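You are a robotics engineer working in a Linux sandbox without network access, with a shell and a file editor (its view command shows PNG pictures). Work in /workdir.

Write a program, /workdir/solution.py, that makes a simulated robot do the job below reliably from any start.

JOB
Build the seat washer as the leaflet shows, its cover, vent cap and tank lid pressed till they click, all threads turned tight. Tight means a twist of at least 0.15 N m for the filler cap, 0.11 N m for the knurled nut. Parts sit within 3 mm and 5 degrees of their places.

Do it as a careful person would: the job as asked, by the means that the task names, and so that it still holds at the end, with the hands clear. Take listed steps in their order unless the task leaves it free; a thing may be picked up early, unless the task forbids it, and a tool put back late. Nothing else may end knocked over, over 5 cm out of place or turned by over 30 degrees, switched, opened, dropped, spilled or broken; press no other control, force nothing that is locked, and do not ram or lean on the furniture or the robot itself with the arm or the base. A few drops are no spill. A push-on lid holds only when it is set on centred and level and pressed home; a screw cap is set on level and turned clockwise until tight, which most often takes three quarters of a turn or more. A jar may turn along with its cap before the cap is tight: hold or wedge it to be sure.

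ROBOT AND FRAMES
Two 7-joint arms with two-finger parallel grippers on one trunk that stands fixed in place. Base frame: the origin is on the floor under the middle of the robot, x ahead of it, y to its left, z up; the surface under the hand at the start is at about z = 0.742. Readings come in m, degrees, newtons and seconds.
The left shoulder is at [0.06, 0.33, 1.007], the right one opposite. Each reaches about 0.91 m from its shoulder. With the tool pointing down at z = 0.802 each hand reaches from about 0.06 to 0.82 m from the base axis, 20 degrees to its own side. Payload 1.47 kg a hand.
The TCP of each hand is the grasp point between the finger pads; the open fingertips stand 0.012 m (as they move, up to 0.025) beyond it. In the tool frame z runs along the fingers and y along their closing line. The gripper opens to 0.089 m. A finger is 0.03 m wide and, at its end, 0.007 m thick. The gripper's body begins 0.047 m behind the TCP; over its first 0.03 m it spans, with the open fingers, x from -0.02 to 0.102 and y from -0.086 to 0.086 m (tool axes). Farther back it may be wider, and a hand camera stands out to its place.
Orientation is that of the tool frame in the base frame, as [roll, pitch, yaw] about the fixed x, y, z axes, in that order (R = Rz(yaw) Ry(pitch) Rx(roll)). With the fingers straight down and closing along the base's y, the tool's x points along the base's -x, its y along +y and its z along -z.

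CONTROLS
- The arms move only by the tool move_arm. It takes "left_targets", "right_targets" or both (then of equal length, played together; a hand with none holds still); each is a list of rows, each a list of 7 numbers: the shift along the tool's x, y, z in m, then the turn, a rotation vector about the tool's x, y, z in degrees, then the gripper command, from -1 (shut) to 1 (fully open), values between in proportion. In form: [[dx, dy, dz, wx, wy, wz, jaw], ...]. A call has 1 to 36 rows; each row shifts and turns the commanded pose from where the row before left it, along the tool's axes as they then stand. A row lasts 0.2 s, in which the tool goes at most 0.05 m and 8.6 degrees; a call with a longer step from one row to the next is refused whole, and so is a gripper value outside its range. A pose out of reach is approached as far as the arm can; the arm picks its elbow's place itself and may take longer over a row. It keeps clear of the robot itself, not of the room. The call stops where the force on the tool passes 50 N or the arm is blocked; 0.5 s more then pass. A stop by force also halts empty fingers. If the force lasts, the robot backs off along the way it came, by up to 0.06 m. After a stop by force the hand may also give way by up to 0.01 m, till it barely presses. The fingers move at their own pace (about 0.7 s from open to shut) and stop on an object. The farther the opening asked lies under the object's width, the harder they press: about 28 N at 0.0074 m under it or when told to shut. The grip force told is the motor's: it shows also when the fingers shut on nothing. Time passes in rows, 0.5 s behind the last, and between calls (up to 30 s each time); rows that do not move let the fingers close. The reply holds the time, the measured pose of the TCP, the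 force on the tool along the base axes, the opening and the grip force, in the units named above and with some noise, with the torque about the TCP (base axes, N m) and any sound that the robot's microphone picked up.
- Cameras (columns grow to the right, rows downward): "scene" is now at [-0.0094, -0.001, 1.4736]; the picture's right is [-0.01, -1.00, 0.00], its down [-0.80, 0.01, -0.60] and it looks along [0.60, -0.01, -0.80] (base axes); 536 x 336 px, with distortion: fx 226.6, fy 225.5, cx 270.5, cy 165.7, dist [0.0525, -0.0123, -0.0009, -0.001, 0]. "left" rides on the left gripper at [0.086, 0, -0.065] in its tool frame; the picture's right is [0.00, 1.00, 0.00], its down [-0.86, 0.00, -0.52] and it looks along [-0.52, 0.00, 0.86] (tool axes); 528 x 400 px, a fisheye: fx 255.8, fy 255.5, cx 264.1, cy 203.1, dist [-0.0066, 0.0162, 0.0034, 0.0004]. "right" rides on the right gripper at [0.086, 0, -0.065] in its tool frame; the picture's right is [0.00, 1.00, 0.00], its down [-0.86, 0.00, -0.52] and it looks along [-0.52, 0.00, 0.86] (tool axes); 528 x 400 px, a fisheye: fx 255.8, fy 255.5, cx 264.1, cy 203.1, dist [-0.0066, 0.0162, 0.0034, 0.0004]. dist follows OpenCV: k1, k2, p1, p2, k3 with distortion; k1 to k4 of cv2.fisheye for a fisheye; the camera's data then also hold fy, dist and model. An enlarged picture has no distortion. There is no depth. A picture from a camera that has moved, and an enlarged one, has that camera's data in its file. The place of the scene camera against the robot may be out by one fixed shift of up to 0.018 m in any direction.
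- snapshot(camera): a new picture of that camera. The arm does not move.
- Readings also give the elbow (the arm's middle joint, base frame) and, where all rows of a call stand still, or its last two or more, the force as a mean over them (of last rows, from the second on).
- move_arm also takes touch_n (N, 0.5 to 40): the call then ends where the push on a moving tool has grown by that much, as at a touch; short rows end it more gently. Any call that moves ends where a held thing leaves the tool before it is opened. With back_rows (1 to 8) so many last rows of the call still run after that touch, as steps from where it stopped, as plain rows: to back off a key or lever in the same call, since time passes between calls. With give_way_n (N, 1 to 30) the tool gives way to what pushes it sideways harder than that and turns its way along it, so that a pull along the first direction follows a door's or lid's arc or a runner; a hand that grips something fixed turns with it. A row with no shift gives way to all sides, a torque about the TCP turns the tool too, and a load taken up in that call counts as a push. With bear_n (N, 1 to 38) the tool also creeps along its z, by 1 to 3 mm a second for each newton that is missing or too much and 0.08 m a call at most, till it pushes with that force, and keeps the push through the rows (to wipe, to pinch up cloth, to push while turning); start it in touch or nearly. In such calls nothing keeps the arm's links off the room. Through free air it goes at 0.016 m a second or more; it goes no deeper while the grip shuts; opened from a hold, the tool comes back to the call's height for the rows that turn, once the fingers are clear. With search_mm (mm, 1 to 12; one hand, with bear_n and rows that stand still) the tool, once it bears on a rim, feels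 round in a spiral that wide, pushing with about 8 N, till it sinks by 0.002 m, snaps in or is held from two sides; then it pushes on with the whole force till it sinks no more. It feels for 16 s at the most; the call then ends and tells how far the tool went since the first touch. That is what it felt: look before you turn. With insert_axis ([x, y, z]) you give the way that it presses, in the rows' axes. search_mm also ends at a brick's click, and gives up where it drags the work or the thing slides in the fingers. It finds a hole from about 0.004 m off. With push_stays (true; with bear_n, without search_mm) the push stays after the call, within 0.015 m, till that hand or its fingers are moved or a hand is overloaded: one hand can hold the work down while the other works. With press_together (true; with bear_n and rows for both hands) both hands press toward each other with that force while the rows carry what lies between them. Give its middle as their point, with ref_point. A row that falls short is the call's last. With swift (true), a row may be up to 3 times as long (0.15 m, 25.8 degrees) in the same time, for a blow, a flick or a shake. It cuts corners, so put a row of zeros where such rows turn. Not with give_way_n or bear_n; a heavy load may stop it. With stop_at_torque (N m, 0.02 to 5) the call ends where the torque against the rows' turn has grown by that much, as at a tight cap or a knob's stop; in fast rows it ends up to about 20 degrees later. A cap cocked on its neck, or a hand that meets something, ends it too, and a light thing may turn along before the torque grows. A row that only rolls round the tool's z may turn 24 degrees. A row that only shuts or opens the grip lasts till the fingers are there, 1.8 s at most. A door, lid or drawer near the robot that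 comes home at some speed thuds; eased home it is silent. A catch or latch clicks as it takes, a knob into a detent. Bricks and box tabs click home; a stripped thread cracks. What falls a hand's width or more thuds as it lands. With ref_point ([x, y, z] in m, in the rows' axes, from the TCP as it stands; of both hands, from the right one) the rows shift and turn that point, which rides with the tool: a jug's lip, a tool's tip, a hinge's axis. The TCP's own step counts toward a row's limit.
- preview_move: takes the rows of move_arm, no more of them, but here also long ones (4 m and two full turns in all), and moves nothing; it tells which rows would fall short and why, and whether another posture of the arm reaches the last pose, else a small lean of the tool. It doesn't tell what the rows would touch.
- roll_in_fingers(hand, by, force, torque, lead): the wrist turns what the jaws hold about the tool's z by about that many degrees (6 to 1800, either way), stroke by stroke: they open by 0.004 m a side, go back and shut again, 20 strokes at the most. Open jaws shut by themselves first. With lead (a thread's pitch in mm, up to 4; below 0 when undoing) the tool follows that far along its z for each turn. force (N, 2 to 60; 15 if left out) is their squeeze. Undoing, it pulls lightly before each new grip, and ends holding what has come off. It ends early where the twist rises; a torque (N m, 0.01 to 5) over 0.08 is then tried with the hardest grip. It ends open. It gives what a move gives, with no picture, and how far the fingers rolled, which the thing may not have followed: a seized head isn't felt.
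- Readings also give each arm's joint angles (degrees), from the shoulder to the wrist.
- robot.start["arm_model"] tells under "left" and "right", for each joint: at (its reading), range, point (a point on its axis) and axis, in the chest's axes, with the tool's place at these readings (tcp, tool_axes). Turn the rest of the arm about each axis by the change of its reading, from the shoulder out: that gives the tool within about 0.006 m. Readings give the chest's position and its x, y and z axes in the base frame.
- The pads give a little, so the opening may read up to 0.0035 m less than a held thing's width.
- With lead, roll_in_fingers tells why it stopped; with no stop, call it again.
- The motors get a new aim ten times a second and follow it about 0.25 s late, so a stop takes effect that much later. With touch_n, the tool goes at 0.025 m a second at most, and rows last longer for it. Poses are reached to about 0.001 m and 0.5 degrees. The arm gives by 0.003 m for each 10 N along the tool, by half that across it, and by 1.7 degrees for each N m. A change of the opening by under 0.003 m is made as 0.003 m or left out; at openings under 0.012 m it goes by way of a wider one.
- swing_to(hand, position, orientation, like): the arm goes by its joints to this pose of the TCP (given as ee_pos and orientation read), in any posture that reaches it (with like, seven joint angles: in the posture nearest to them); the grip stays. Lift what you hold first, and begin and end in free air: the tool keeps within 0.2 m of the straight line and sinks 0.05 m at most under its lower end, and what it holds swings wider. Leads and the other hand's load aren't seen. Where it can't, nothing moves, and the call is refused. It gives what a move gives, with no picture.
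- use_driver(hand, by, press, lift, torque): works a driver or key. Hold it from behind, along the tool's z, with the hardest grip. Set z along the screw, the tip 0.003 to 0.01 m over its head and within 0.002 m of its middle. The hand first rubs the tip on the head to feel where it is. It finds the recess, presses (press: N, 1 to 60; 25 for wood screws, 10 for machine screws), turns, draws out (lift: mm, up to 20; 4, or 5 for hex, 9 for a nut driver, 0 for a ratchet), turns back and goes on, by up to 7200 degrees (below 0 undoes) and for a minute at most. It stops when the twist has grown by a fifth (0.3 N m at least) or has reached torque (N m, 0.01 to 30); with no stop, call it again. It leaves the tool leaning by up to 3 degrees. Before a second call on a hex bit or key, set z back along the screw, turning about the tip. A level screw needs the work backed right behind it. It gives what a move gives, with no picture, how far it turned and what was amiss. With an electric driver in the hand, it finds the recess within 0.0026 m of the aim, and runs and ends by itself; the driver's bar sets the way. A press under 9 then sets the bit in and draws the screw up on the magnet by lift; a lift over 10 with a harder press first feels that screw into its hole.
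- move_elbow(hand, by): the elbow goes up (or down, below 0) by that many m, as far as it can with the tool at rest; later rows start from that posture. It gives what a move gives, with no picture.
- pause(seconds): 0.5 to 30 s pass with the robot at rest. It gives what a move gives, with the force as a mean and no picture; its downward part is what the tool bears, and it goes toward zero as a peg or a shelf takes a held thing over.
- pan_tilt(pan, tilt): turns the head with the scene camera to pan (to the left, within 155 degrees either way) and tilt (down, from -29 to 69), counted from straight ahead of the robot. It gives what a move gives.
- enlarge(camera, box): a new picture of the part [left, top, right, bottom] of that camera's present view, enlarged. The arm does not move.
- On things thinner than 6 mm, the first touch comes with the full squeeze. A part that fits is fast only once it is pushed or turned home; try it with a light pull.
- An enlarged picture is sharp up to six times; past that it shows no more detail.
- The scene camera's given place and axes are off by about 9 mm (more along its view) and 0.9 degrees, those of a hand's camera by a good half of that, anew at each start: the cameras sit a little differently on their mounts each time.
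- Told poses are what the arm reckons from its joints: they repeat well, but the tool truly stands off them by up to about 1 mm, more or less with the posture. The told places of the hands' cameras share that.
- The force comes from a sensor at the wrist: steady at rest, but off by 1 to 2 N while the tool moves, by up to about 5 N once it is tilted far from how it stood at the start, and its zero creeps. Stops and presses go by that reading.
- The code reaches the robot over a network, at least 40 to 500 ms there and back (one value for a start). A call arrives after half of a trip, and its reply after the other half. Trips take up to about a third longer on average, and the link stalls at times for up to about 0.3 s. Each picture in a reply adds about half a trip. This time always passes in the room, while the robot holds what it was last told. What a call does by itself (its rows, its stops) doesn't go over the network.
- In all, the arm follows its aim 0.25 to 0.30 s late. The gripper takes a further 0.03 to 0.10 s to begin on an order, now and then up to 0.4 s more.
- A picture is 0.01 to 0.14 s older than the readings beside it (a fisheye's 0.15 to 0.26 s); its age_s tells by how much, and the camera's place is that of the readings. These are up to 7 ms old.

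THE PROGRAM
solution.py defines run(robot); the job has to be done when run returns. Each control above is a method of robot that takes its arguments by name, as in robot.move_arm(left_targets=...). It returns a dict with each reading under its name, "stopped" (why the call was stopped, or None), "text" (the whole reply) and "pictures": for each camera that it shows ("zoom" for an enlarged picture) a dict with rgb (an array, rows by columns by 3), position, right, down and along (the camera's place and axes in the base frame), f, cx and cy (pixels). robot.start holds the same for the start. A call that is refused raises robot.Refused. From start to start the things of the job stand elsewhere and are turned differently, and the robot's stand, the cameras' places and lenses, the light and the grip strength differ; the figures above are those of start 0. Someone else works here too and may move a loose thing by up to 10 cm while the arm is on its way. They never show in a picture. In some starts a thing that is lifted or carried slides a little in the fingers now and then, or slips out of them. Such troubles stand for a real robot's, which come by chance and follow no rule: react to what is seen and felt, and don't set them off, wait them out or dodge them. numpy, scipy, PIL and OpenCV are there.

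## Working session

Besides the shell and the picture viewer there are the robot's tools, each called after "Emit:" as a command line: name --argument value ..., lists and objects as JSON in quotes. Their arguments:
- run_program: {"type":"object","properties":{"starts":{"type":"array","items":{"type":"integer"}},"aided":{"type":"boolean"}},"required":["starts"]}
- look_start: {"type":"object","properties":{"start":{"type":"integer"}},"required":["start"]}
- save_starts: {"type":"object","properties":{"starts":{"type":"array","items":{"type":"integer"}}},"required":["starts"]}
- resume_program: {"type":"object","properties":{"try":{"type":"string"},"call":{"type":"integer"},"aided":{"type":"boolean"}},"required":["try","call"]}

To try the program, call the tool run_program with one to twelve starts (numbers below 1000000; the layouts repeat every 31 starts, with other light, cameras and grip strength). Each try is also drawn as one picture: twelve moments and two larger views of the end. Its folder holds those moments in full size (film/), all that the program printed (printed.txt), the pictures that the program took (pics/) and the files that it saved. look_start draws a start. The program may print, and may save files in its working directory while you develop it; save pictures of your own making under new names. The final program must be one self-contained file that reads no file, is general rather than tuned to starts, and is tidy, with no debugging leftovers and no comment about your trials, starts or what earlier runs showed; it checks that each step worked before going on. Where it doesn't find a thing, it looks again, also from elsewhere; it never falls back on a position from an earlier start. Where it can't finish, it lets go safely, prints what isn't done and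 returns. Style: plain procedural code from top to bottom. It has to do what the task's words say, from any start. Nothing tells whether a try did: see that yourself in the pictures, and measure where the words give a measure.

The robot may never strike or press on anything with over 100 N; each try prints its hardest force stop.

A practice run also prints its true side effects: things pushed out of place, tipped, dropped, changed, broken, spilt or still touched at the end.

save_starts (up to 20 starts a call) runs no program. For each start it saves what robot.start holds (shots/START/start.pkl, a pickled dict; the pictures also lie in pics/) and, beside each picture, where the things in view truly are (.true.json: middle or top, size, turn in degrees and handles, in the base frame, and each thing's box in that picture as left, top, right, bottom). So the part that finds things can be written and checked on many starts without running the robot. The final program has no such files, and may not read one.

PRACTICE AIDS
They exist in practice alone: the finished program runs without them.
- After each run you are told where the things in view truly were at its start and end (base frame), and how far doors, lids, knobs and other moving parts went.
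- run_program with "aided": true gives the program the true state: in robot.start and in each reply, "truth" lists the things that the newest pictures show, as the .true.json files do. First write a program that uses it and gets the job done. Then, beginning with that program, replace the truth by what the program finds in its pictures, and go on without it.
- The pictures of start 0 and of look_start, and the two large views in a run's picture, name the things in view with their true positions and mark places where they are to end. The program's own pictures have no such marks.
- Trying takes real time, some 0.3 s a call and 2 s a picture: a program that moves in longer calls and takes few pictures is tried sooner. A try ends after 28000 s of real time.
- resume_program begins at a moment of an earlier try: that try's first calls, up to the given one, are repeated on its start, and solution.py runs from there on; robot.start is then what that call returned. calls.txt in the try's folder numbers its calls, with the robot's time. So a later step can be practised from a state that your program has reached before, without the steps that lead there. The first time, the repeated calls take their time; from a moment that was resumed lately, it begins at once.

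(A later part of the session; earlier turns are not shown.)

```bash
cd /workdir; ls; ls src; wc -l src/*; cat build.py
```

```text
ba.py
ba2.py
build.py
bundle.py
cal0.npy
ctx.py
dev.py
dv.py
e.py
ed.py
edge0.py
fitbase.py
fitbase2.py
fitfinger.py
fitparts.py
lg.py
lib0.py
mont.py
pics
rollcal.pkl
rollcal.py
runs
scalecheck.py
shots
solution.py
sp.py
src
start0
t1.py
t10.py
t11.py
t12.py
t13.py
t14.py
t15.py
t2.py
t3.py
t4.py
t5.py
t6.py
t7.py
t8.py
t9.py
v.png
v1.png
v2.png
x1.py
x2.py
xlib.py
a_geometry.py
b_models.py
b_steps.py
c_vision.py
d_motion.py
e_looking.py
e_survey.py
f_planning.py
g_handling.py
h_threads.py
i_main.py
  117 src/a_geometry.py
  115 src/b_models.py
   23 src/b_steps.py
  175 src/c_vision.py
  215 src/d_motion.py
  111 src/e_looking.py
  212 src/e_survey.py
  191 src/f_planning.py
  200 src/g_handling.py
  156 src/h_threads.py
   60 src/i_main.py
 1575 total
"""build.py [exp.py|-] [run_dir tag]   (no arguments: the final program)"""
import glob,sys,base64,pickle
src='\n\n'.join(open(f).read().rstrip('\n')+'\n' for f in sorted(glob.glob('/workdir/src/[a-z]_*.py')))
if len(sys.argv)>1:
    st=None
    if len(sys.argv)>3:
        raw=open(f'/workdir/runs/{sys.argv[2]}/state_{sys.argv[3]}.pkl','rb').read();d=pickle.loads(raw);d['calls']=int(sys.argv[4]) if len(sys.argv)>4 else d['calls'];raw=pickle.dumps(d);st=base64.b64encode(raw).decode();print('resume at call',pickle.loads(raw)['calls'])
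    src+='\nRESUME=%r\n'%st+open('/workdir/dev.py').read()
    if sys.argv[1]!='-': src+=open(sys.argv[1]).read()
else:
    src=''.join(l for l in src.splitlines(True) if 'if DEBUG:' not in l)
compile(src,'solution.py','exec');open('/workdir/solution.py','w').write(src);print(src.count('\n'),'lines')
```

```bash
cd /workdir; cat src/a_geometry* src/b_models* src/b_steps*
```

```text
"""Builds the seat washer in the order of its leaflet.

Every part has a small model of solids, edges and colours. The hand cameras are
first calibrated on their own fingers, then the models are matched to pictures
to find the parts, to see how a part sits in the fingers and where it must go.
Lengths are in mm and angles in degrees; a pose is a 4 x 4 matrix.
"""
from collections import namedtuple

import cv2
import numpy as np
from scipy.spatial.transform import Rotation

X, Y, Z = np.eye(3)
FLOOR = 742   # the height of the table


# ---------------------------------------------------------------- poses

def shift(x=0.0, y=0.0, z=0.0):
    pose = np.eye(4)
    pose[:3, 3] = x, y, z
    return pose


def turn(vector, about=(0, 0, 0)):
    """A turn by a rotation vector about a point."""
    pose = np.eye(4)
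    pose[:3, :3] = Rotation.from_rotvec(vector, degrees=True).as_matrix()
    pose[:3, 3] = about - pose[:3, :3] @ about
    return pose


def inverse(pose):
    return np.linalg.inv(pose)


def carry(pose, points):
    return np.asarray(points, float) @ pose[:3, :3].T + pose[:3, 3]


def turn_of(pose):
    return Rotation.from_matrix(pose[:3, :3]).as_rotvec(degrees=True)


def unit(vector):
    return vector / (np.linalg.norm(vector, axis=-1, keepdims=True) + 1e-12)


def wrap(angle):
    return (angle + 180) % 360 - 180


def bearing(vector):
    return np.degrees(np.arctan2(vector[1], vector[0]))


def angle_between(a, b):
    return np.degrees(np.arccos(np.clip(unit(a) @ unit(b), -1, 1)))


def levelled(pose):
    """The pose with its z axis set upright."""
    return shift(*pose[:3, 3]) @ turn(Z * bearing(pose[:3, 0]))


# ---------------------------------------------------------------- shapes

def tube(radius, low, high, wall=999, at=(0, 0)):
    return [1, *at, radius, radius, low, high, wall]


def block(half_x, half_y, low, high, wall=999, at=(0, 0)):
    return [0, *at, half_x, half_y, low, high, wall]


def distance(solids, points):
    """Signed distance of points from a union of tubes and blocks."""
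    is_round, x, y, half_x, half_y, low, high, wall = np.asarray(solids, float).T
    dx = np.abs(points[..., :1] - x)
    dy = np.abs(points[..., 1:2] - y)
    side = np.where(is_round > 0, np.hypot(dx, dy) - half_x, corner(dx - half_x, dy - half_y))
    side = np.maximum(side, -side - wall)
    return corner(side, np.maximum(low - points[..., 2:], points[..., 2:] - high)).min(-1)


def corner(a, b):
    return np.hypot(np.maximum(a, 0), np.maximum(b, 0)) + np.minimum(np.maximum(a, b), 0)


def ring(radius, z, count=36, at=(0, 0)):
    """Edge samples, each a point and the edge's direction there."""
    a = (np.arange(count) + 0.5) * 2 * np.pi / count
    return np.c_[at[0] + radius * np.cos(a), at[1] + radius * np.sin(a), np.full(count, z),
                 -np.sin(a), np.cos(a), np.zeros(count)]


def line(a, b, count):
    a, b = np.array(a, float), np.array(b, float)
    share = np.linspace(0, 1, count + 2)[1:-1, None]
    return np.c_[a + share * (b - a), np.tile(unit(b - a), (count, 1))]


def oblong(half_x, half_y, z, count=10, at=(0, 0), cut=0):
    x, y = at
    sides = []
    for s in (-1, 1):
        sides.append(line((x - half_x + cut, y + s * half_y, z), (x + half_x - cut, y + s * half_y, z), count))
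        sides.append(line((x + s * half_x, y - half_y + cut, z), (x + s * half_x, y + half_y - cut, z), count))
    return np.vstack(sides)


def posts(half_x, half_y, low, high, count=6):
    return np.vstack([line((s * half_x, t * half_y, low), (s * half_x, t * half_y, high), count)
                      for s in (-1, 1) for t in (-1, 1)])


# ---------------------------------------------------------------- the parts
# A part's frame has its origin in the middle of its foot and z up. "walls" are
# round walls (radius, low, high and, if off the axis, x and y), whose outline depends on the point of view.

def shape(solids, edges, walls=()):
    solids, walls = np.array(solids, float), [(*wall, 0, 0)[:5] for wall in walls]
    return {"solids": solids, "edges": np.vstack(edges), "walls": walls, "height": solids[:, 6].max(),
            "radius": np.where(solids[:, 0] > 0, solids[:, 3] + np.hypot(solids[:, 1], solids[:, 2]),
                               np.hypot(*(np.abs(solids[:, 1:3]) + solids[:, 3:5]).T)).max()}


def joined(parts):
    """One shape made of several, each given with the place of its foot."""
    return shape(np.vstack([model["solids"] + (0, x, y, 0, 0, z, z, 0) for model, (x, y, z) in parts]),
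                 [model["edges"] + (*place, 0, 0, 0) for model, place in parts],
                 [np.add(wall, (0, z, z, x, y)) for model, (x, y, z) in parts for wall in model["walls"]])


CLEAN_SIDE, DIRTY_SIDE, HOLDER, SWITCH = (-94, 0), (94, 0), (0, -52), (0, 50)
POCKETS = (CLEAN_SIDE, DIRTY_SIDE)
OBLONG = ("clean", "waste", "lid", "nozzle")   # the other parts are round

SHAPES = {
    "base": shape(
        [block(135, 70, 0, 24), tube(25.1, 22, 48, 3), tube(14, 22, 45.5, 3.6, HOLDER), block(14, 9, 22, 30, at=SWITCH)]
        + [block(34, 51, 22, 48, 3.8, at) for at in POCKETS] + [tube(5, 22, 31.5, at=at) for at in POCKETS]
        + [block(30, 5, 22, 32, at=(at[0], y)) for at in POCKETS for y in (-42.4, 42.4)],
        [oblong(135, 69.8, 22.6, 14, cut=12), ring(22.7, 48.2), ring(24.95, 48.2),
         ring(10.3, 44.9, 20, HOLDER), ring(14, 46, 20, HOLDER)]
        + [oblong(30.1, 47.1, 48, 12, at) for at in POCKETS] + [oblong(33.9, 50.7, 48, 12, at) for at in POCKETS]
        + [ring(4.55, 31.6, 16, at) for at in POCKETS]),
    "seal": shape([tube(12.9, 0, 8.5, 7)], [ring(12.95, 8.5, 48), ring(5.9, 7.7), ring(12.95, 1)], [(12.95, 1, 8.5)]),
    "boot": shape([tube(21.3, 0, 36, 2.7), tube(21, 0, 4)],
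                  [ring(21.3, 35.9, 60), ring(18.2, 35, 48), ring(21.2, 1.3)], [(21.3, 2, 35)]),
    "motor": shape([tube(17.8, 0, 54), tube(6, 54, 56.5), tube(2.9, 56, 81)],
                   [ring(17.8, 53, 48), ring(6, 55, 20), ring(2.9, 80.4, 12), ring(17.8, 4), ring(17.8, 1)],
                   [(17.8, 4, 53), (2.9, 58, 80)]),
    "impeller": shape([tube(23.4, 0, 12, 20)],
                      [ring(23.55, 12, 60), ring(11.75, 12), ring(8.05, 12, 24), ring(2.9, 11.9, 16), ring(23.3, 0.2)]),
    "nut": shape([tube(10.8, 0, 13, 7.4)], [ring(10.75, 13, 48), ring(3.1, 12.9, 24), ring(10.7, 0.5)], [(10.7, 0, 13)]),
    "cover": shape([tube(28.9, 0, 96.5, 3), tube(25.8, 96, 104, 3.5), tube(26, 92, 95)],
                   [ring(25.9, 104, 48), ring(22.6, 104, 48), ring(28.8, 96.2, 48), ring(28.6, 0.5, 48)],
                   [(28.9, 1, 88), (28.9, 88, 96), (25.85, 98, 103.5)]),
    "foam": shape([tube(21.8, 0, 16.6), tube(20.6, 16, 18)], [ring(20.6, 18, 48), ring(21.8, 16.6, 48), ring(21.8, 0.8)],
                  [(21.8, 1, 16)]),
    "vent": shape([tube(29.2, 0, 21), tube(28.2, 20, 22)],
                  [ring(28.2, 22, 48), ring(29.3, 0)] + [ring(r, 22, 24) for r in (21, 18.8, 15.8, 13.6, 10.5, 8.3)],
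                  [(29.2, 1, 21)]),
    "clean": shape([block(29.2, 46.2, 0, 94.4), tube(16, 94, 114, 4)],
                   [oblong(29.2, 46.15, 94.1, 12, cut=3), oblong(29, 46.15, 1.2, 6, cut=3), posts(29, 45.7, 2, 93),
                    ring(16.05, 114.2), ring(12, 113.2), ring(16.1, 96.8)], [(16.1, 97, 114)]),
    "strainer": shape([tube(10.6, 0, 15), tube(15.4, 15, 22.4), tube(14.8, 22, 23)],
                      [ring(15.4, 22.7, 48), ring(15.4, 15), ring(11, 0, 20)] + [ring(r, 23.2, 20) for r in (11.3, 9.9, 8.2, 6.9)],
                      [(15.4, 15, 22)]),
    "cap": shape([tube(20.8, 0, 23), tube(20, 22, 24)], [ring(20, 24, 24), ring(20.9, 23, 60), ring(20.7, 0.8)],
                 [(20.8, 1, 23)]),
    "waste": shape([block(29.2, 46.2, 0, 96, 2.8), tube(6.7, 0, 69), tube(4.5, 69, 87)],
                   [oblong(29.2, 46.2, 95.9, 12), oblong(26.3, 43.4, 96, 8), oblong(29.1, 46.1, 0.5, 6),
                    posts(29.15, 46.1, 2, 95), ring(4.5, 87, 16)], [(4.5, 70, 86)]),
    "float": shape([tube(14.9, 0, 18, 9.7)], [ring(14.9, 18, 48), ring(5.1, 17.1), ring(14.8, 1.3)], [(14.9, 0, 18)]),
    "lid": shape([block(26, 43, 0, 6), block(29, 46, 6.5, 11.6), block(7.8, 23.8, 11, 27.4)],
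                 [oblong(28.9, 45.9, 11.5, 12, cut=2), oblong(29, 46, 6.6, 12, cut=2), oblong(7.7, 23.7, 27.3, 8, cut=1)]),
    "nozzle": shape([tube(9.5, 0, 45), block(18, 6.3, 45, 62), block(27, 6.3, 62, 80), block(25.1, 4.1, 80, 88)],
                    [oblong(25.1, 4.1, 88, 8), oblong(25.1, 4, 80, 8), oblong(27, 6.4, 79.3, 6, cut=2), ring(9.5, 1.3, 20)]
                    + [line((s * 9.8, t * 6.3, 45), (s * 27, t * 6.3, 72.4), 6) for s in (-1, 1) for t in (-1, 1)],
                    [(9.5, 1, 40)]),
    "stand": shape([tube(22.2, 0, 5), tube(15, 5, 26.5, 4.5)], [ring(22.2, 4.7), ring(15, 26.4), ring(10.5, 26.4)],
                   [(15, 6, 26)]),
}


# ---------------------------------------------------------------- the hand

FULLY_OPEN = 88.8
CAMERA_MOUNT = np.array([[0, -0.8558, -0.5173, 86.3], [1, 0, 0, 0], [0, -0.5173, 0.8558, -64.4], [0, 0, 0, 1]])
FINGER_OFFSET = shift(-0.18, 0.15, -1.1) @ turn((0, 0.3, 0.14))   # where the fingers' outline lies against the tool


def fingertip(gap):
    """How far the fingertips stand beyond the TCP; the linkage swings them out as they close."""
    return np.sqrt(55 ** 2 - (gap / 2 - 9) ** 2) - 29.9


def hand_shape(gap):
    """The fingers and the body as the hand's own camera sees them."""
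    tip, edges = fingertip(gap), []
    solids = [block(20, 50, -120, -47), block(37, 50, -300, -77), block(13, 18, -110, -73, at=(-41, 0))]
    for s in (-1, 1):
        pad = s * gap / 2
        solids += [block(15.5, 3.5, tip - 38, tip, at=(0, pad + s * 3.5)),
                   block(7, 4, tip - 38, tip - 8, at=(0, pad + s * 10.5)),
                   block(15, 18, tip - 70, tip - 35, at=(0, pad + s * 18))]
        edges += [line((14.32, pad + s * 3, tip), (14.32, pad + s * 6.5, tip), 8),
                  line((15.65, pad + s * 7.03, tip - 2), (15.65, pad + s * 7.03, tip - 13), 10),
                  line((12, pad, tip - 1), (-12, pad, tip - 1), 12),
                  line((-14.38, pad, tip - 3.5), (-14.38, pad, tip - 31.5), 12)]
        if gap < 30:
            edges += [line((6.73, pad + s * 14.29, tip - 10.5), (6.73, pad + s * 14.29, tip - 23.5), 8),
                      line((13.37, pad + s * 0.2, tip - 1), (13.37, pad + s * 1.6, tip - 1), 3)]
    return shape(solids, edges)


def hand_balls(gap):
    """Balls (x, y, z, radius) that fill the hand: fingers, linkage, body, wrist and camera."""
    tip, balls = fingertip(gap), []
    for s in (-1, 1):
        pad = s * gap / 2
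        balls += [(x, pad + s * 3.5, tip - z, 3.5) for x in (-12.5, -4, 4, 12.5) for z in (3.5, 14, 26)]
        balls += [(x, pad + s * 10, tip - z, 4.5) for x in (-3, 3) for z in (13, 25)]
        balls += [(x, pad + s * y, tip - z, r) for x in (-7, 7) for y, z, r in ((9, 41, 9), (19, 52, 10), (30, 62, 12))]
        balls += [(x, s * y, -62, 15) for x in (-6, 6) for y in (12, 36)] + [(0, s * 13, -110, 38)]
    balls += [(0, 0, -150, 42), (0, 0, -195, 44), (0, 0, -247, 62), (88, 0, -68, 19), (60, 0, -90, 10), (-41, 0, -88, 19)]
    return np.array(balls)


# ---------------------------------------------------------------- the leaflet
# Each step: the part, what it sits on, its place there, how far above that place it first meets
# anything and how far above it comes to rest, the push that gets it there, and how it is made fast.

Step = namedtuple("Step", "name parent place entry rest push fastening")
STEPS = [
    Step("first seal", "base", (*CLEAN_SIDE, 24), 8, 0, 6, None),
    Step("second seal", "base", (*DIRTY_SIDE, 24), 8, 0, 6, None),
    Step("boot", "base", (0, 0, 24), 26, 0, 8, None),
    Step("motor", "boot", (0, 0, 4), 32, 0, 10, None),
    Step("impeller", "motor", (0, 0, 57.5), 24, 0, 8, None),
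    Step("nut", "motor", (0, 0, 69.5), 12, 5.7, 4, "thread"),
    Step("cover", "base", (0, 0, 24), 86, 1.5, 10, "click"),
    Step("foam", "cover", (0, 0, 96), 8, 0, 4, None),
    Step("vent", "cover", (0, 0, 97), 18, 1.5, 10, "click"),
    Step("clean", "base", (*CLEAN_SIDE, 32.7), 16, 0, 10, None),
    Step("strainer", "clean", (0, 0, 99), 15, 0, 5, None),
    Step("cap", "clean", (0, 0, 102), 21, 9, 5, "thread"),
    Step("waste", "base", (*DIRTY_SIDE, 32.7), 16, 0, 10, None),
    Step("float", "waste", (0, 0, 66), 31, 0, 4, None),
    Step("lid", "waste", (0, 0, 90), 7, 1, 10, "click"),
    Step("nozzle", "base", (*HOLDER, 24), 23, 0, 8, None),
]
```

```bash
cd /workdir; cat src/c_vision* src/d_motion*
```

```text
# ---------------------------------------------------------------- matching models to pictures
# A picture is an enlarged (pinhole) view with the camera's pose and the hand it rides on.

def pixels(picture, points):
    local = carry(inverse(picture["camera"]), points)
    return local[..., :2] / np.maximum(local[..., 2:], 1.0) * picture["f"] + picture["centre"]


def sample(image, at):
    at = np.asarray(at, np.float32)
    flat = at.reshape(-1, at.shape[-2], 2)
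    found = [cv2.remap(image, flat[k:k + 30000], None, cv2.INTER_LINEAR, borderMode=cv2.BORDER_REPLICATE)
             for k in range(0, len(flat), 30000)]
    return np.concatenate(found).reshape(at.shape[:-1] + image.shape[2:])


def in_frame(picture, at):
    return ((at > 3) & (at < np.array(picture["rgb"].shape[1::-1]) - 4)).all(-1)


def pixels_per_mm(picture, point):
    return picture["f"] / max(carry(inverse(picture["camera"]), point)[2], 30)


def develop(picture):
    """Adds a smoothed copy with the shadows lifted, and its level of noise."""
    tone = cv2.GaussianBlur(16 * np.sqrt(picture["rgb"].astype(np.float32) + 8), (0, 0), 0.8)
    noise = np.median(np.linalg.norm(np.diff(tone, axis=1), axis=2))
    return dict(picture, tone=tone, noise=max(noise, 0.6), fields={})


def unhidden(points, eye, model, pose, margin):
    """Which points are seen from the eye past a body, found by marching along the lines of sight."""
    points, eye = carry(inverse(pose), points), carry(inverse(pose), eye)
    ray, length = unit(eye - points), np.linalg.norm(eye - points, axis=1)
    to_middle = Z * model["height"] / 2 - points
    nearest = np.clip((to_middle * ray).sum(1), 0, length)
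    size = np.hypot(model["radius"], np.abs(model["solids"][:, 5:7] - model["height"] / 2).max())
    live = np.flatnonzero(np.linalg.norm(to_middle - nearest[:, None] * ray, axis=1) < size)
    seen, gone = np.ones(len(points), bool), np.full(len(points), 0.8)
    for _ in range(45):
        if not len(live):
            break
        gap = distance(model["solids"], points[live] + ray[live] * gone[live, None])
        seen[live[gap < margin]] = False
        gone[live] += np.maximum(gap, 0.7)
        live = live[(gap >= margin) & (gone[live] < np.minimum(length[live] - 20, nearest[live] + size))]
    return seen


def outline(picture, model, pose, others):
    """The model's edge samples that the picture should show."""
    eye = picture["camera"][:3, 3]
    edges = [model["edges"]]
    for radius, low, high, x, y in model["walls"]:
        local = carry(inverse(pose), eye) - (x, y, 0)
        if np.hypot(*local[:2]) > 1.5 * radius:
            for s in (-1, 1):
                a = np.arctan2(local[1], local[0]) + s * np.arccos(radius / np.hypot(*local[:2]))
                foot = radius * np.array([np.cos(a), np.sin(a), 0]) + (x, y, 0)
                edges.append(line(foot + Z * low, foot + Z * high, int(np.clip((high - low) / 3, 3, 20))))
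    edges = np.vstack(edges)
    edges = edges[in_frame(picture, pixels(picture, carry(pose, edges[:, :3])))]
    if others is None:
        return edges
    edges = edges[unhidden(carry(pose, edges[:, :3]), eye, model, pose, -0.35)]
    for body, place in [(hand_shape(picture["gap"]), picture["tool"] @ FINGER_OFFSET), *others]:
        edges = edges[unhidden(carry(pose, edges[:, :3]), eye, body, place, -0.1)]
    return edges


def edge_normals(picture, pose, edges):
    at = pixels(picture, carry(pose, edges[:, :3]))
    along = unit(pixels(picture, carry(pose, edges[:, :3] + 0.1 * edges[:, 3:])) - at)
    return at, along[:, ::-1] * (1, -1)


def edge_field(picture, level):
    """The direction of edges (as a doubled angle) in the picture made smaller by 2 ** (level / 2)."""
    if level not in picture["fields"]:
        factor = 2 ** (-level / 2)
        small = cv2.resize(picture["tone"], None, fx=factor, fy=factor, interpolation=cv2.INTER_AREA)
        dx, dy = cv2.Sobel(small, -1, 1, 0) / 8, cv2.Sobel(small, -1, 0, 1) / 8
        xx, yy, xy = (dx * dx).sum(2), (dy * dy).sum(2), (dx * dy).sum(2)
        field = np.dstack([xx - yy, 2 * xy]) / (xx + yy + 25 + 4 * np.median(xx + yy))[..., None]
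        field[[0, -1]], field[:, [0, -1]] = 0, 0
        picture["fields"][level] = cv2.GaussianBlur(field, (0, 0), 0.7), factor
    return picture["fields"][level]


def sweep(pictures, model, poses, shifts, step, others=()):
    """Tries each pose with each shift and returns the one whose edges run most like the pictures', with its score."""
    best = (0, poses[0])
    for pose in poses:
        total, count = np.zeros(len(shifts)), 0
        for picture in pictures:
            edges = outline(picture, model, pose, others)
            if len(edges) < 8:
                continue
            scale = pixels_per_mm(picture, carry(pose, Z * model["height"]))
            field, factor = edge_field(picture, max(0, int(round(2 * np.log2(scale * step / 1.3)))))
            normal = edge_normals(picture, pose, edges)[1]
            wanted = np.c_[normal[:, 0] ** 2 - normal[:, 1] ** 2, 2 * normal[:, 0] * normal[:, 1]]
            at = pixels(picture, carry(pose, edges[:, :3]) + shifts[:, None])
            total += (sample(field, (at + 0.5) * factor - 0.5) * wanted).sum((1, 2))
            count += len(edges)
        if count and total.max() / count > best[0]:
            best = (total.max() / count, shift(*shifts[total.argmax()]) @ pose)
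    return best


def grid(step, *spans):
    """Shifts on a grid; each span is a direction and how far to go along it either way."""
    shifts = np.zeros((1, 3))
    for direction, reach in spans:
        count = int(np.ceil(reach / step))
        shifts = (shifts[:, None] + np.arange(-count, count + 1)[:, None] * step * direction).reshape(-1, 3)
    return shifts


def nearest_edges(picture, at, normal, window):
    """For each sample: how far along its normal the likeliest edge lies, in pixels, and its strength."""
    steps = np.arange(-np.ceil(window) - 1, np.ceil(window) + 1.1, 0.5)
    spots = at[:, None] + normal[:, None] * steps[:, None]
    along = normal[:, None, ::-1] * (1, -1)
    profile = sum(sample(picture["tone"], spots + k * along) for k in (-1.2, 0, 1.2)) / 3
    slope, steps = np.linalg.norm(profile[:, 2:] - profile[:, :-2], axis=2), steps[1:-1]
    peaks = (slope[:, 1:-1] > slope[:, :-2]) & (slope[:, 1:-1] >= slope[:, 2:])
    merit = peaks * np.minimum(slope[:, 1:-1], 25) ** 0.7 * np.exp(-1.5 * (steps[1:-1] / window) ** 2)
    rows, k = np.arange(len(at)), merit.argmax(1) + 1
    before, top, after = slope[rows, k - 1], slope[rows, k], slope[rows, k + 1]
    between = 0.25 * (before - after) / np.minimum(before - 2 * top + after, -1e-6)
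    return steps[k] + np.clip(between, -0.25, 0.25), top * (merit.max(1) > 0) / picture["noise"]


def refine(views, pose, slack, others=(), axes=np.eye(3), expected=None, windows=(1.5, 1.0, 0.6, 0.4, 0.4)):
    """Fits a pose to the edges in views, which are pairs of a picture and a model.

    slack tells how far the pose may stray from the expected one: three shifts along
    the axes and three turns about them. Returns the pose, the share of the model's
    edges that were found, and how many were in view.
    """
    expected = pose if expected is None else expected
    middle = Z * views[0][1]["height"] * 0.7
    share, count = 0.0, 0
    for window in windows:
        pivot, rows, found = carry(pose, middle), [], []
        for picture, model in views:
            edges = outline(picture, model, pose, others)
            if not len(edges):
                continue
            scale = pixels_per_mm(picture, pivot)
            at, normal = edge_normals(picture, pose, edges)
            miss, strength = nearest_edges(picture, at, normal, max(window * scale, 1.5))
            points = carry(pose, edges[:, :3])
            moves = [np.broadcast_to(a, points.shape) for a in axes.T] + [np.cross(np.radians(a), points - pivot) for a in axes.T]
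            slopes = np.array([((pixels(picture, points + 0.01 * m) - at) * normal).sum(1) * 100 for m in moves]).T
            scatter = np.hypot(0.3, 0.1 * scale)
            rows.append(np.c_[slopes / scatter, miss / scatter, np.clip((strength - 1.5) / 3, 0, 1)])
            found.append((strength > 2.2) & (np.abs(miss) < 2.5 * scatter))
        if not rows:
            return pose, 0.0, 0
        rows, found = np.vstack(rows), np.concatenate(found)
        share, count = found.mean(), len(found)
        slopes, miss, trust = rows[:, :6], rows[:, 6], rows[:, 7] * min(1, 60 / count)
        strayed = np.r_[(pivot - carry(expected, middle)) @ axes, turn_of(pose @ inverse(expected)) @ axes]
        stiffness, change = 1 / np.square(slack), np.zeros(6)
        for _ in range(6):
            weight = trust / (1 + ((miss - slopes @ change) / (1 + 2 * window)) ** 2) ** 2
            change = np.linalg.solve(slopes.T * weight @ slopes + np.diag(stiffness),
                                     slopes.T * weight @ miss - stiffness * strayed)
        pose = shift(*axes @ change[:3]) @ turn(axes @ change[3:], pivot) @ pose
    return pose, share, count


# ---------------------------------------------------------------- moving the arms

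SIDE = {"left": 1, "right": -1}
HIGH = 250    # the height over the table at which an empty hand travels
OVER_ALL = 130   # the height at which it clears any loose part
now = {}      # the robot, its last reply, the cameras' mounts, the openings asked for, what is held and was heard
things = {}   # name -> kind, pose and whether it has been fitted to the washer


class Trouble(Exception):
    """A step went wrong and has to be tried afresh."""


def call(control, **arguments):
    reply = getattr(now["robot"], control)(**arguments)
    if "clock" in reply:
        now["reply"] = reply
    now["heard"] += str(reply.get("heard") or "")
    return reply


def aim(hand):
    """The pose that the hand was last told, which its rows count from; it follows that more truly than it reads."""
    told = now["told"].get(hand)
    return told if told is not None and miss(hand, told) < 1.6 else tool(hand)


def tool(hand):
    pose = shift(*np.array(now["reply"][hand + "_ee_pos"]) * 1000)
    pose[:3, :3] = Rotation.from_euler("xyz", now["reply"][hand + "_orientation"], degrees=True).as_matrix()
    return pose


def opening(hand):
    return now["reply"][hand + "_finger_gap"] * 1000


def shoulder(hand):
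    return np.array([60, 330 * SIDE[hand], 1007])


def pointing(heading, tilt):
    """The fingers down with the camera toward the heading, and tilted to point that way."""
    return turn(Z * heading) @ turn(-Y * tilt) @ turn(X * 180)


def outward(hand, poses):
    """The bearing of the wrist from the shoulder."""
    return bearing((poses[..., :3, 3] - 247 * poses[..., :3, 2] - shoulder(hand)).T)


def wrist_roll(hand, poses):
    """How far the hand is rolled from the middle of its range, where the camera faces outward."""
    return wrap(bearing(poses[..., :3, 1].T) + 90 - outward(hand, poses))


def spare_reach(hand, poses):
    along = poses[..., :3, 2]
    to_wrist = poses[..., :3, 3] - 247 * along - shoulder(hand)
    height = (to_wrist * along).sum(-1)
    return 648.9 - np.hypot(np.linalg.norm(to_wrist - height[..., None] * along, axis=-1) - 76, height)


def leaned(hand, pose):
    """The pose, leaned outward about the TCP as far as it takes to reach it."""
    axis = np.cross(unit((pose[:3, 3] - shoulder(hand)) * (1, 1, 0)), Z)
    for _ in range(40):
        if spare_reach(hand, pose) > 6:
            break
        pose = turn(axis, pose[:3, 3]) @ pose
    return pose


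def roll_between(hand, start, end):
    """The turn about the upright from one pose to another, the way round that keeps the wrist off its stop."""
    roll = wrist_roll(hand, end) - wrist_roll(hand, start) + outward(hand, end) - outward(hand, start)
    return roll if abs(wrap(roll)) > 40 else wrap(roll)


def between(hand, start, end, share):
    roll = roll_between(hand, start, end)
    pose = turn(Z * roll * share) @ turn(turn_of(turn(-Z * roll) @ end @ inverse(start)) * share) @ start
    pose[:3, 3] = start[:3, 3] + share * (end[:3, 3] - start[:3, 3])
    return pose


def way(hand, start, end, step, bend):
    """The poses of the rows from start to end, at most step and bend apart."""
    count = int(max(np.linalg.norm(end[:3, 3] - start[:3, 3]) / step, abs(roll_between(hand, start, end)) / bend)) + 1
    while True:
        poses = [start] + [leaned(hand, between(hand, start, end, k / count)) for k in range(1, count)] + [end]
        if count > 100 or all(np.linalg.norm(turn_of(b @ inverse(a))) < bend for a, b in zip(poses, poses[1:])):
            return poses[1:]
        count += 1


def row(hand, change=np.eye(4)):
    jaw = np.clip(2 * now["asked"][hand] / FULLY_OPEN - 1, -1, 1)
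    return [float(value) for value in (*change[:3, 3] / 1000, *turn_of(change), jaw)]


def move(hand, *goals, step=45, bend=8.4, rest=0, **options):
    """Moves through the goals, then rests for some rows. Returns the reply."""
    poses = [aim(hand)]
    for goal in goals:
        poses += way(hand, poses[-1], goal, step, bend)
    rows = [row(hand, inverse(a) @ b) for a, b in zip(poses, poses[1:])] + [row(hand)] * rest
    for first in range(0, len(rows), 36):
        reply = call("move_arm", **{hand + "_targets": rows[first:first + 36]}, **options)
        if reply["stopped"]:
            break
    now["told"][hand] = None if reply["stopped"] else poses[-1]
    return reply


def miss(hand, goal):
    """How far the tool is from the goal, counting a degree as a millimetre."""
    change = inverse(tool(hand)) @ goal
    return np.linalg.norm(np.r_[change[:3, 3], turn_of(change)])


def go(hand, *goals, step=45, within=2):
    """Moves through free air and makes sure that the tool has come that near the last goal."""
    for _ in range(3):
        stopped = move(hand, *goals, step=step, rest=2)["stopped"]
        if now["held"] and not holding(now["held"].hand, now["held"].pinch):
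            raise Trouble("it slipped out of the fingers")
        if stopped and "left the tool" not in stopped:
            raise Trouble("the arm was stopped on its way")
        if not stopped:
            goals = goals[-1:]
            if miss(hand, goals[0]) < within:
                return
    if miss(hand, goals[-1]) > within + 2:
        raise Trouble("the arm can't reach there")


def lower(hand, *goals):
    """Lowers the open fingers, feeling for what might be in their way."""
    move(hand, *goals, step=5, rest=2, touch_n=5)
    if miss(hand, goals[-1]) > 3:
        raise Trouble("the fingers met something")


def holding(hand, pinch):
    least = max(pinch.width - pinch.squeeze - 1, 0.7 * pinch.width - 2)
    return least < opening(hand) < pinch.width + 3 and now["reply"][hand + "_grasp_force"] > 0.5


def grip(hand, *gaps):
    """Sets the fingers to one opening after the other and lets them come to rest."""
    rows = []
    for now["asked"][hand] in gaps:
        rows += [row(hand)] * 2
    call("move_arm", **{hand + "_targets": rows + [row(hand)]})


def take_hold(hand, pinch):
    """Shuts the fingers on something, the last of the way gently."""
    grip(hand, max(pinch.width + 2, 13), pinch.width - pinch.squeeze)
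    if not holding(hand, pinch):
        raise Trouble("the fingers missed it")


def raised(pose, by):
    return shift(z=by) @ pose


def at_height(hand, pose, height):
    return leaned(hand, raised(pose, FLOOR + height - pose[2, 3]))


def withdraw(hand):
    """Takes the empty hand straight up to where it can travel."""
    if tool(hand)[2, 3] < FLOOR + HIGH - 10:
        height = max(HIGH, tool(hand)[2, 3] - FLOOR + 60)
        go(hand, leaned(hand, raised(tool(hand), 60)), at_height(hand, tool(hand), height), within=20)


def swing_to(hand, pose):
    """Swings the hand by its joints to a pose, with the elbow up. Returns whether the arm found a way."""
    like = [-SIDE[hand] * outward(hand, pose), -10, 0, 100, 0, 60, SIDE[hand] * wrist_roll(hand, pose)]
    orientation = Rotation.from_matrix(pose[:3, :3]).as_euler("xyz", degrees=True)
    try:
        call("swing_to", hand=hand, position=(pose[:3, 3] / 1000).tolist(), orientation=orientation.tolist(),
             like=[float(angle) for angle in like])
    except now["robot"].Refused:
        return False
    now["told"][hand] = pose
    return True


def swing(hand, pose):
    """Takes the empty hand high over the table to a pose, if need be in several stages."""
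    withdraw(hand)
    for share in (0.5, 0.35, 0.65, 0.2):
        if swing_to(hand, pose):
            return
        swing_to(hand, leaned(hand, between(hand, tool(hand), pose, share)))
    go(hand, pose)


def park(hand):
    pose = shift(380, 500 * SIDE[hand], FLOOR + 300) @ pointing(0, 14)
    if miss(hand, pose) > 30:
        swing(hand, pose)


def other(hand):
    return "left" if hand == "right" else "right"


def take_turn(hand):
    """Gets the other hand out of this one's way."""
    park(other(hand))
```

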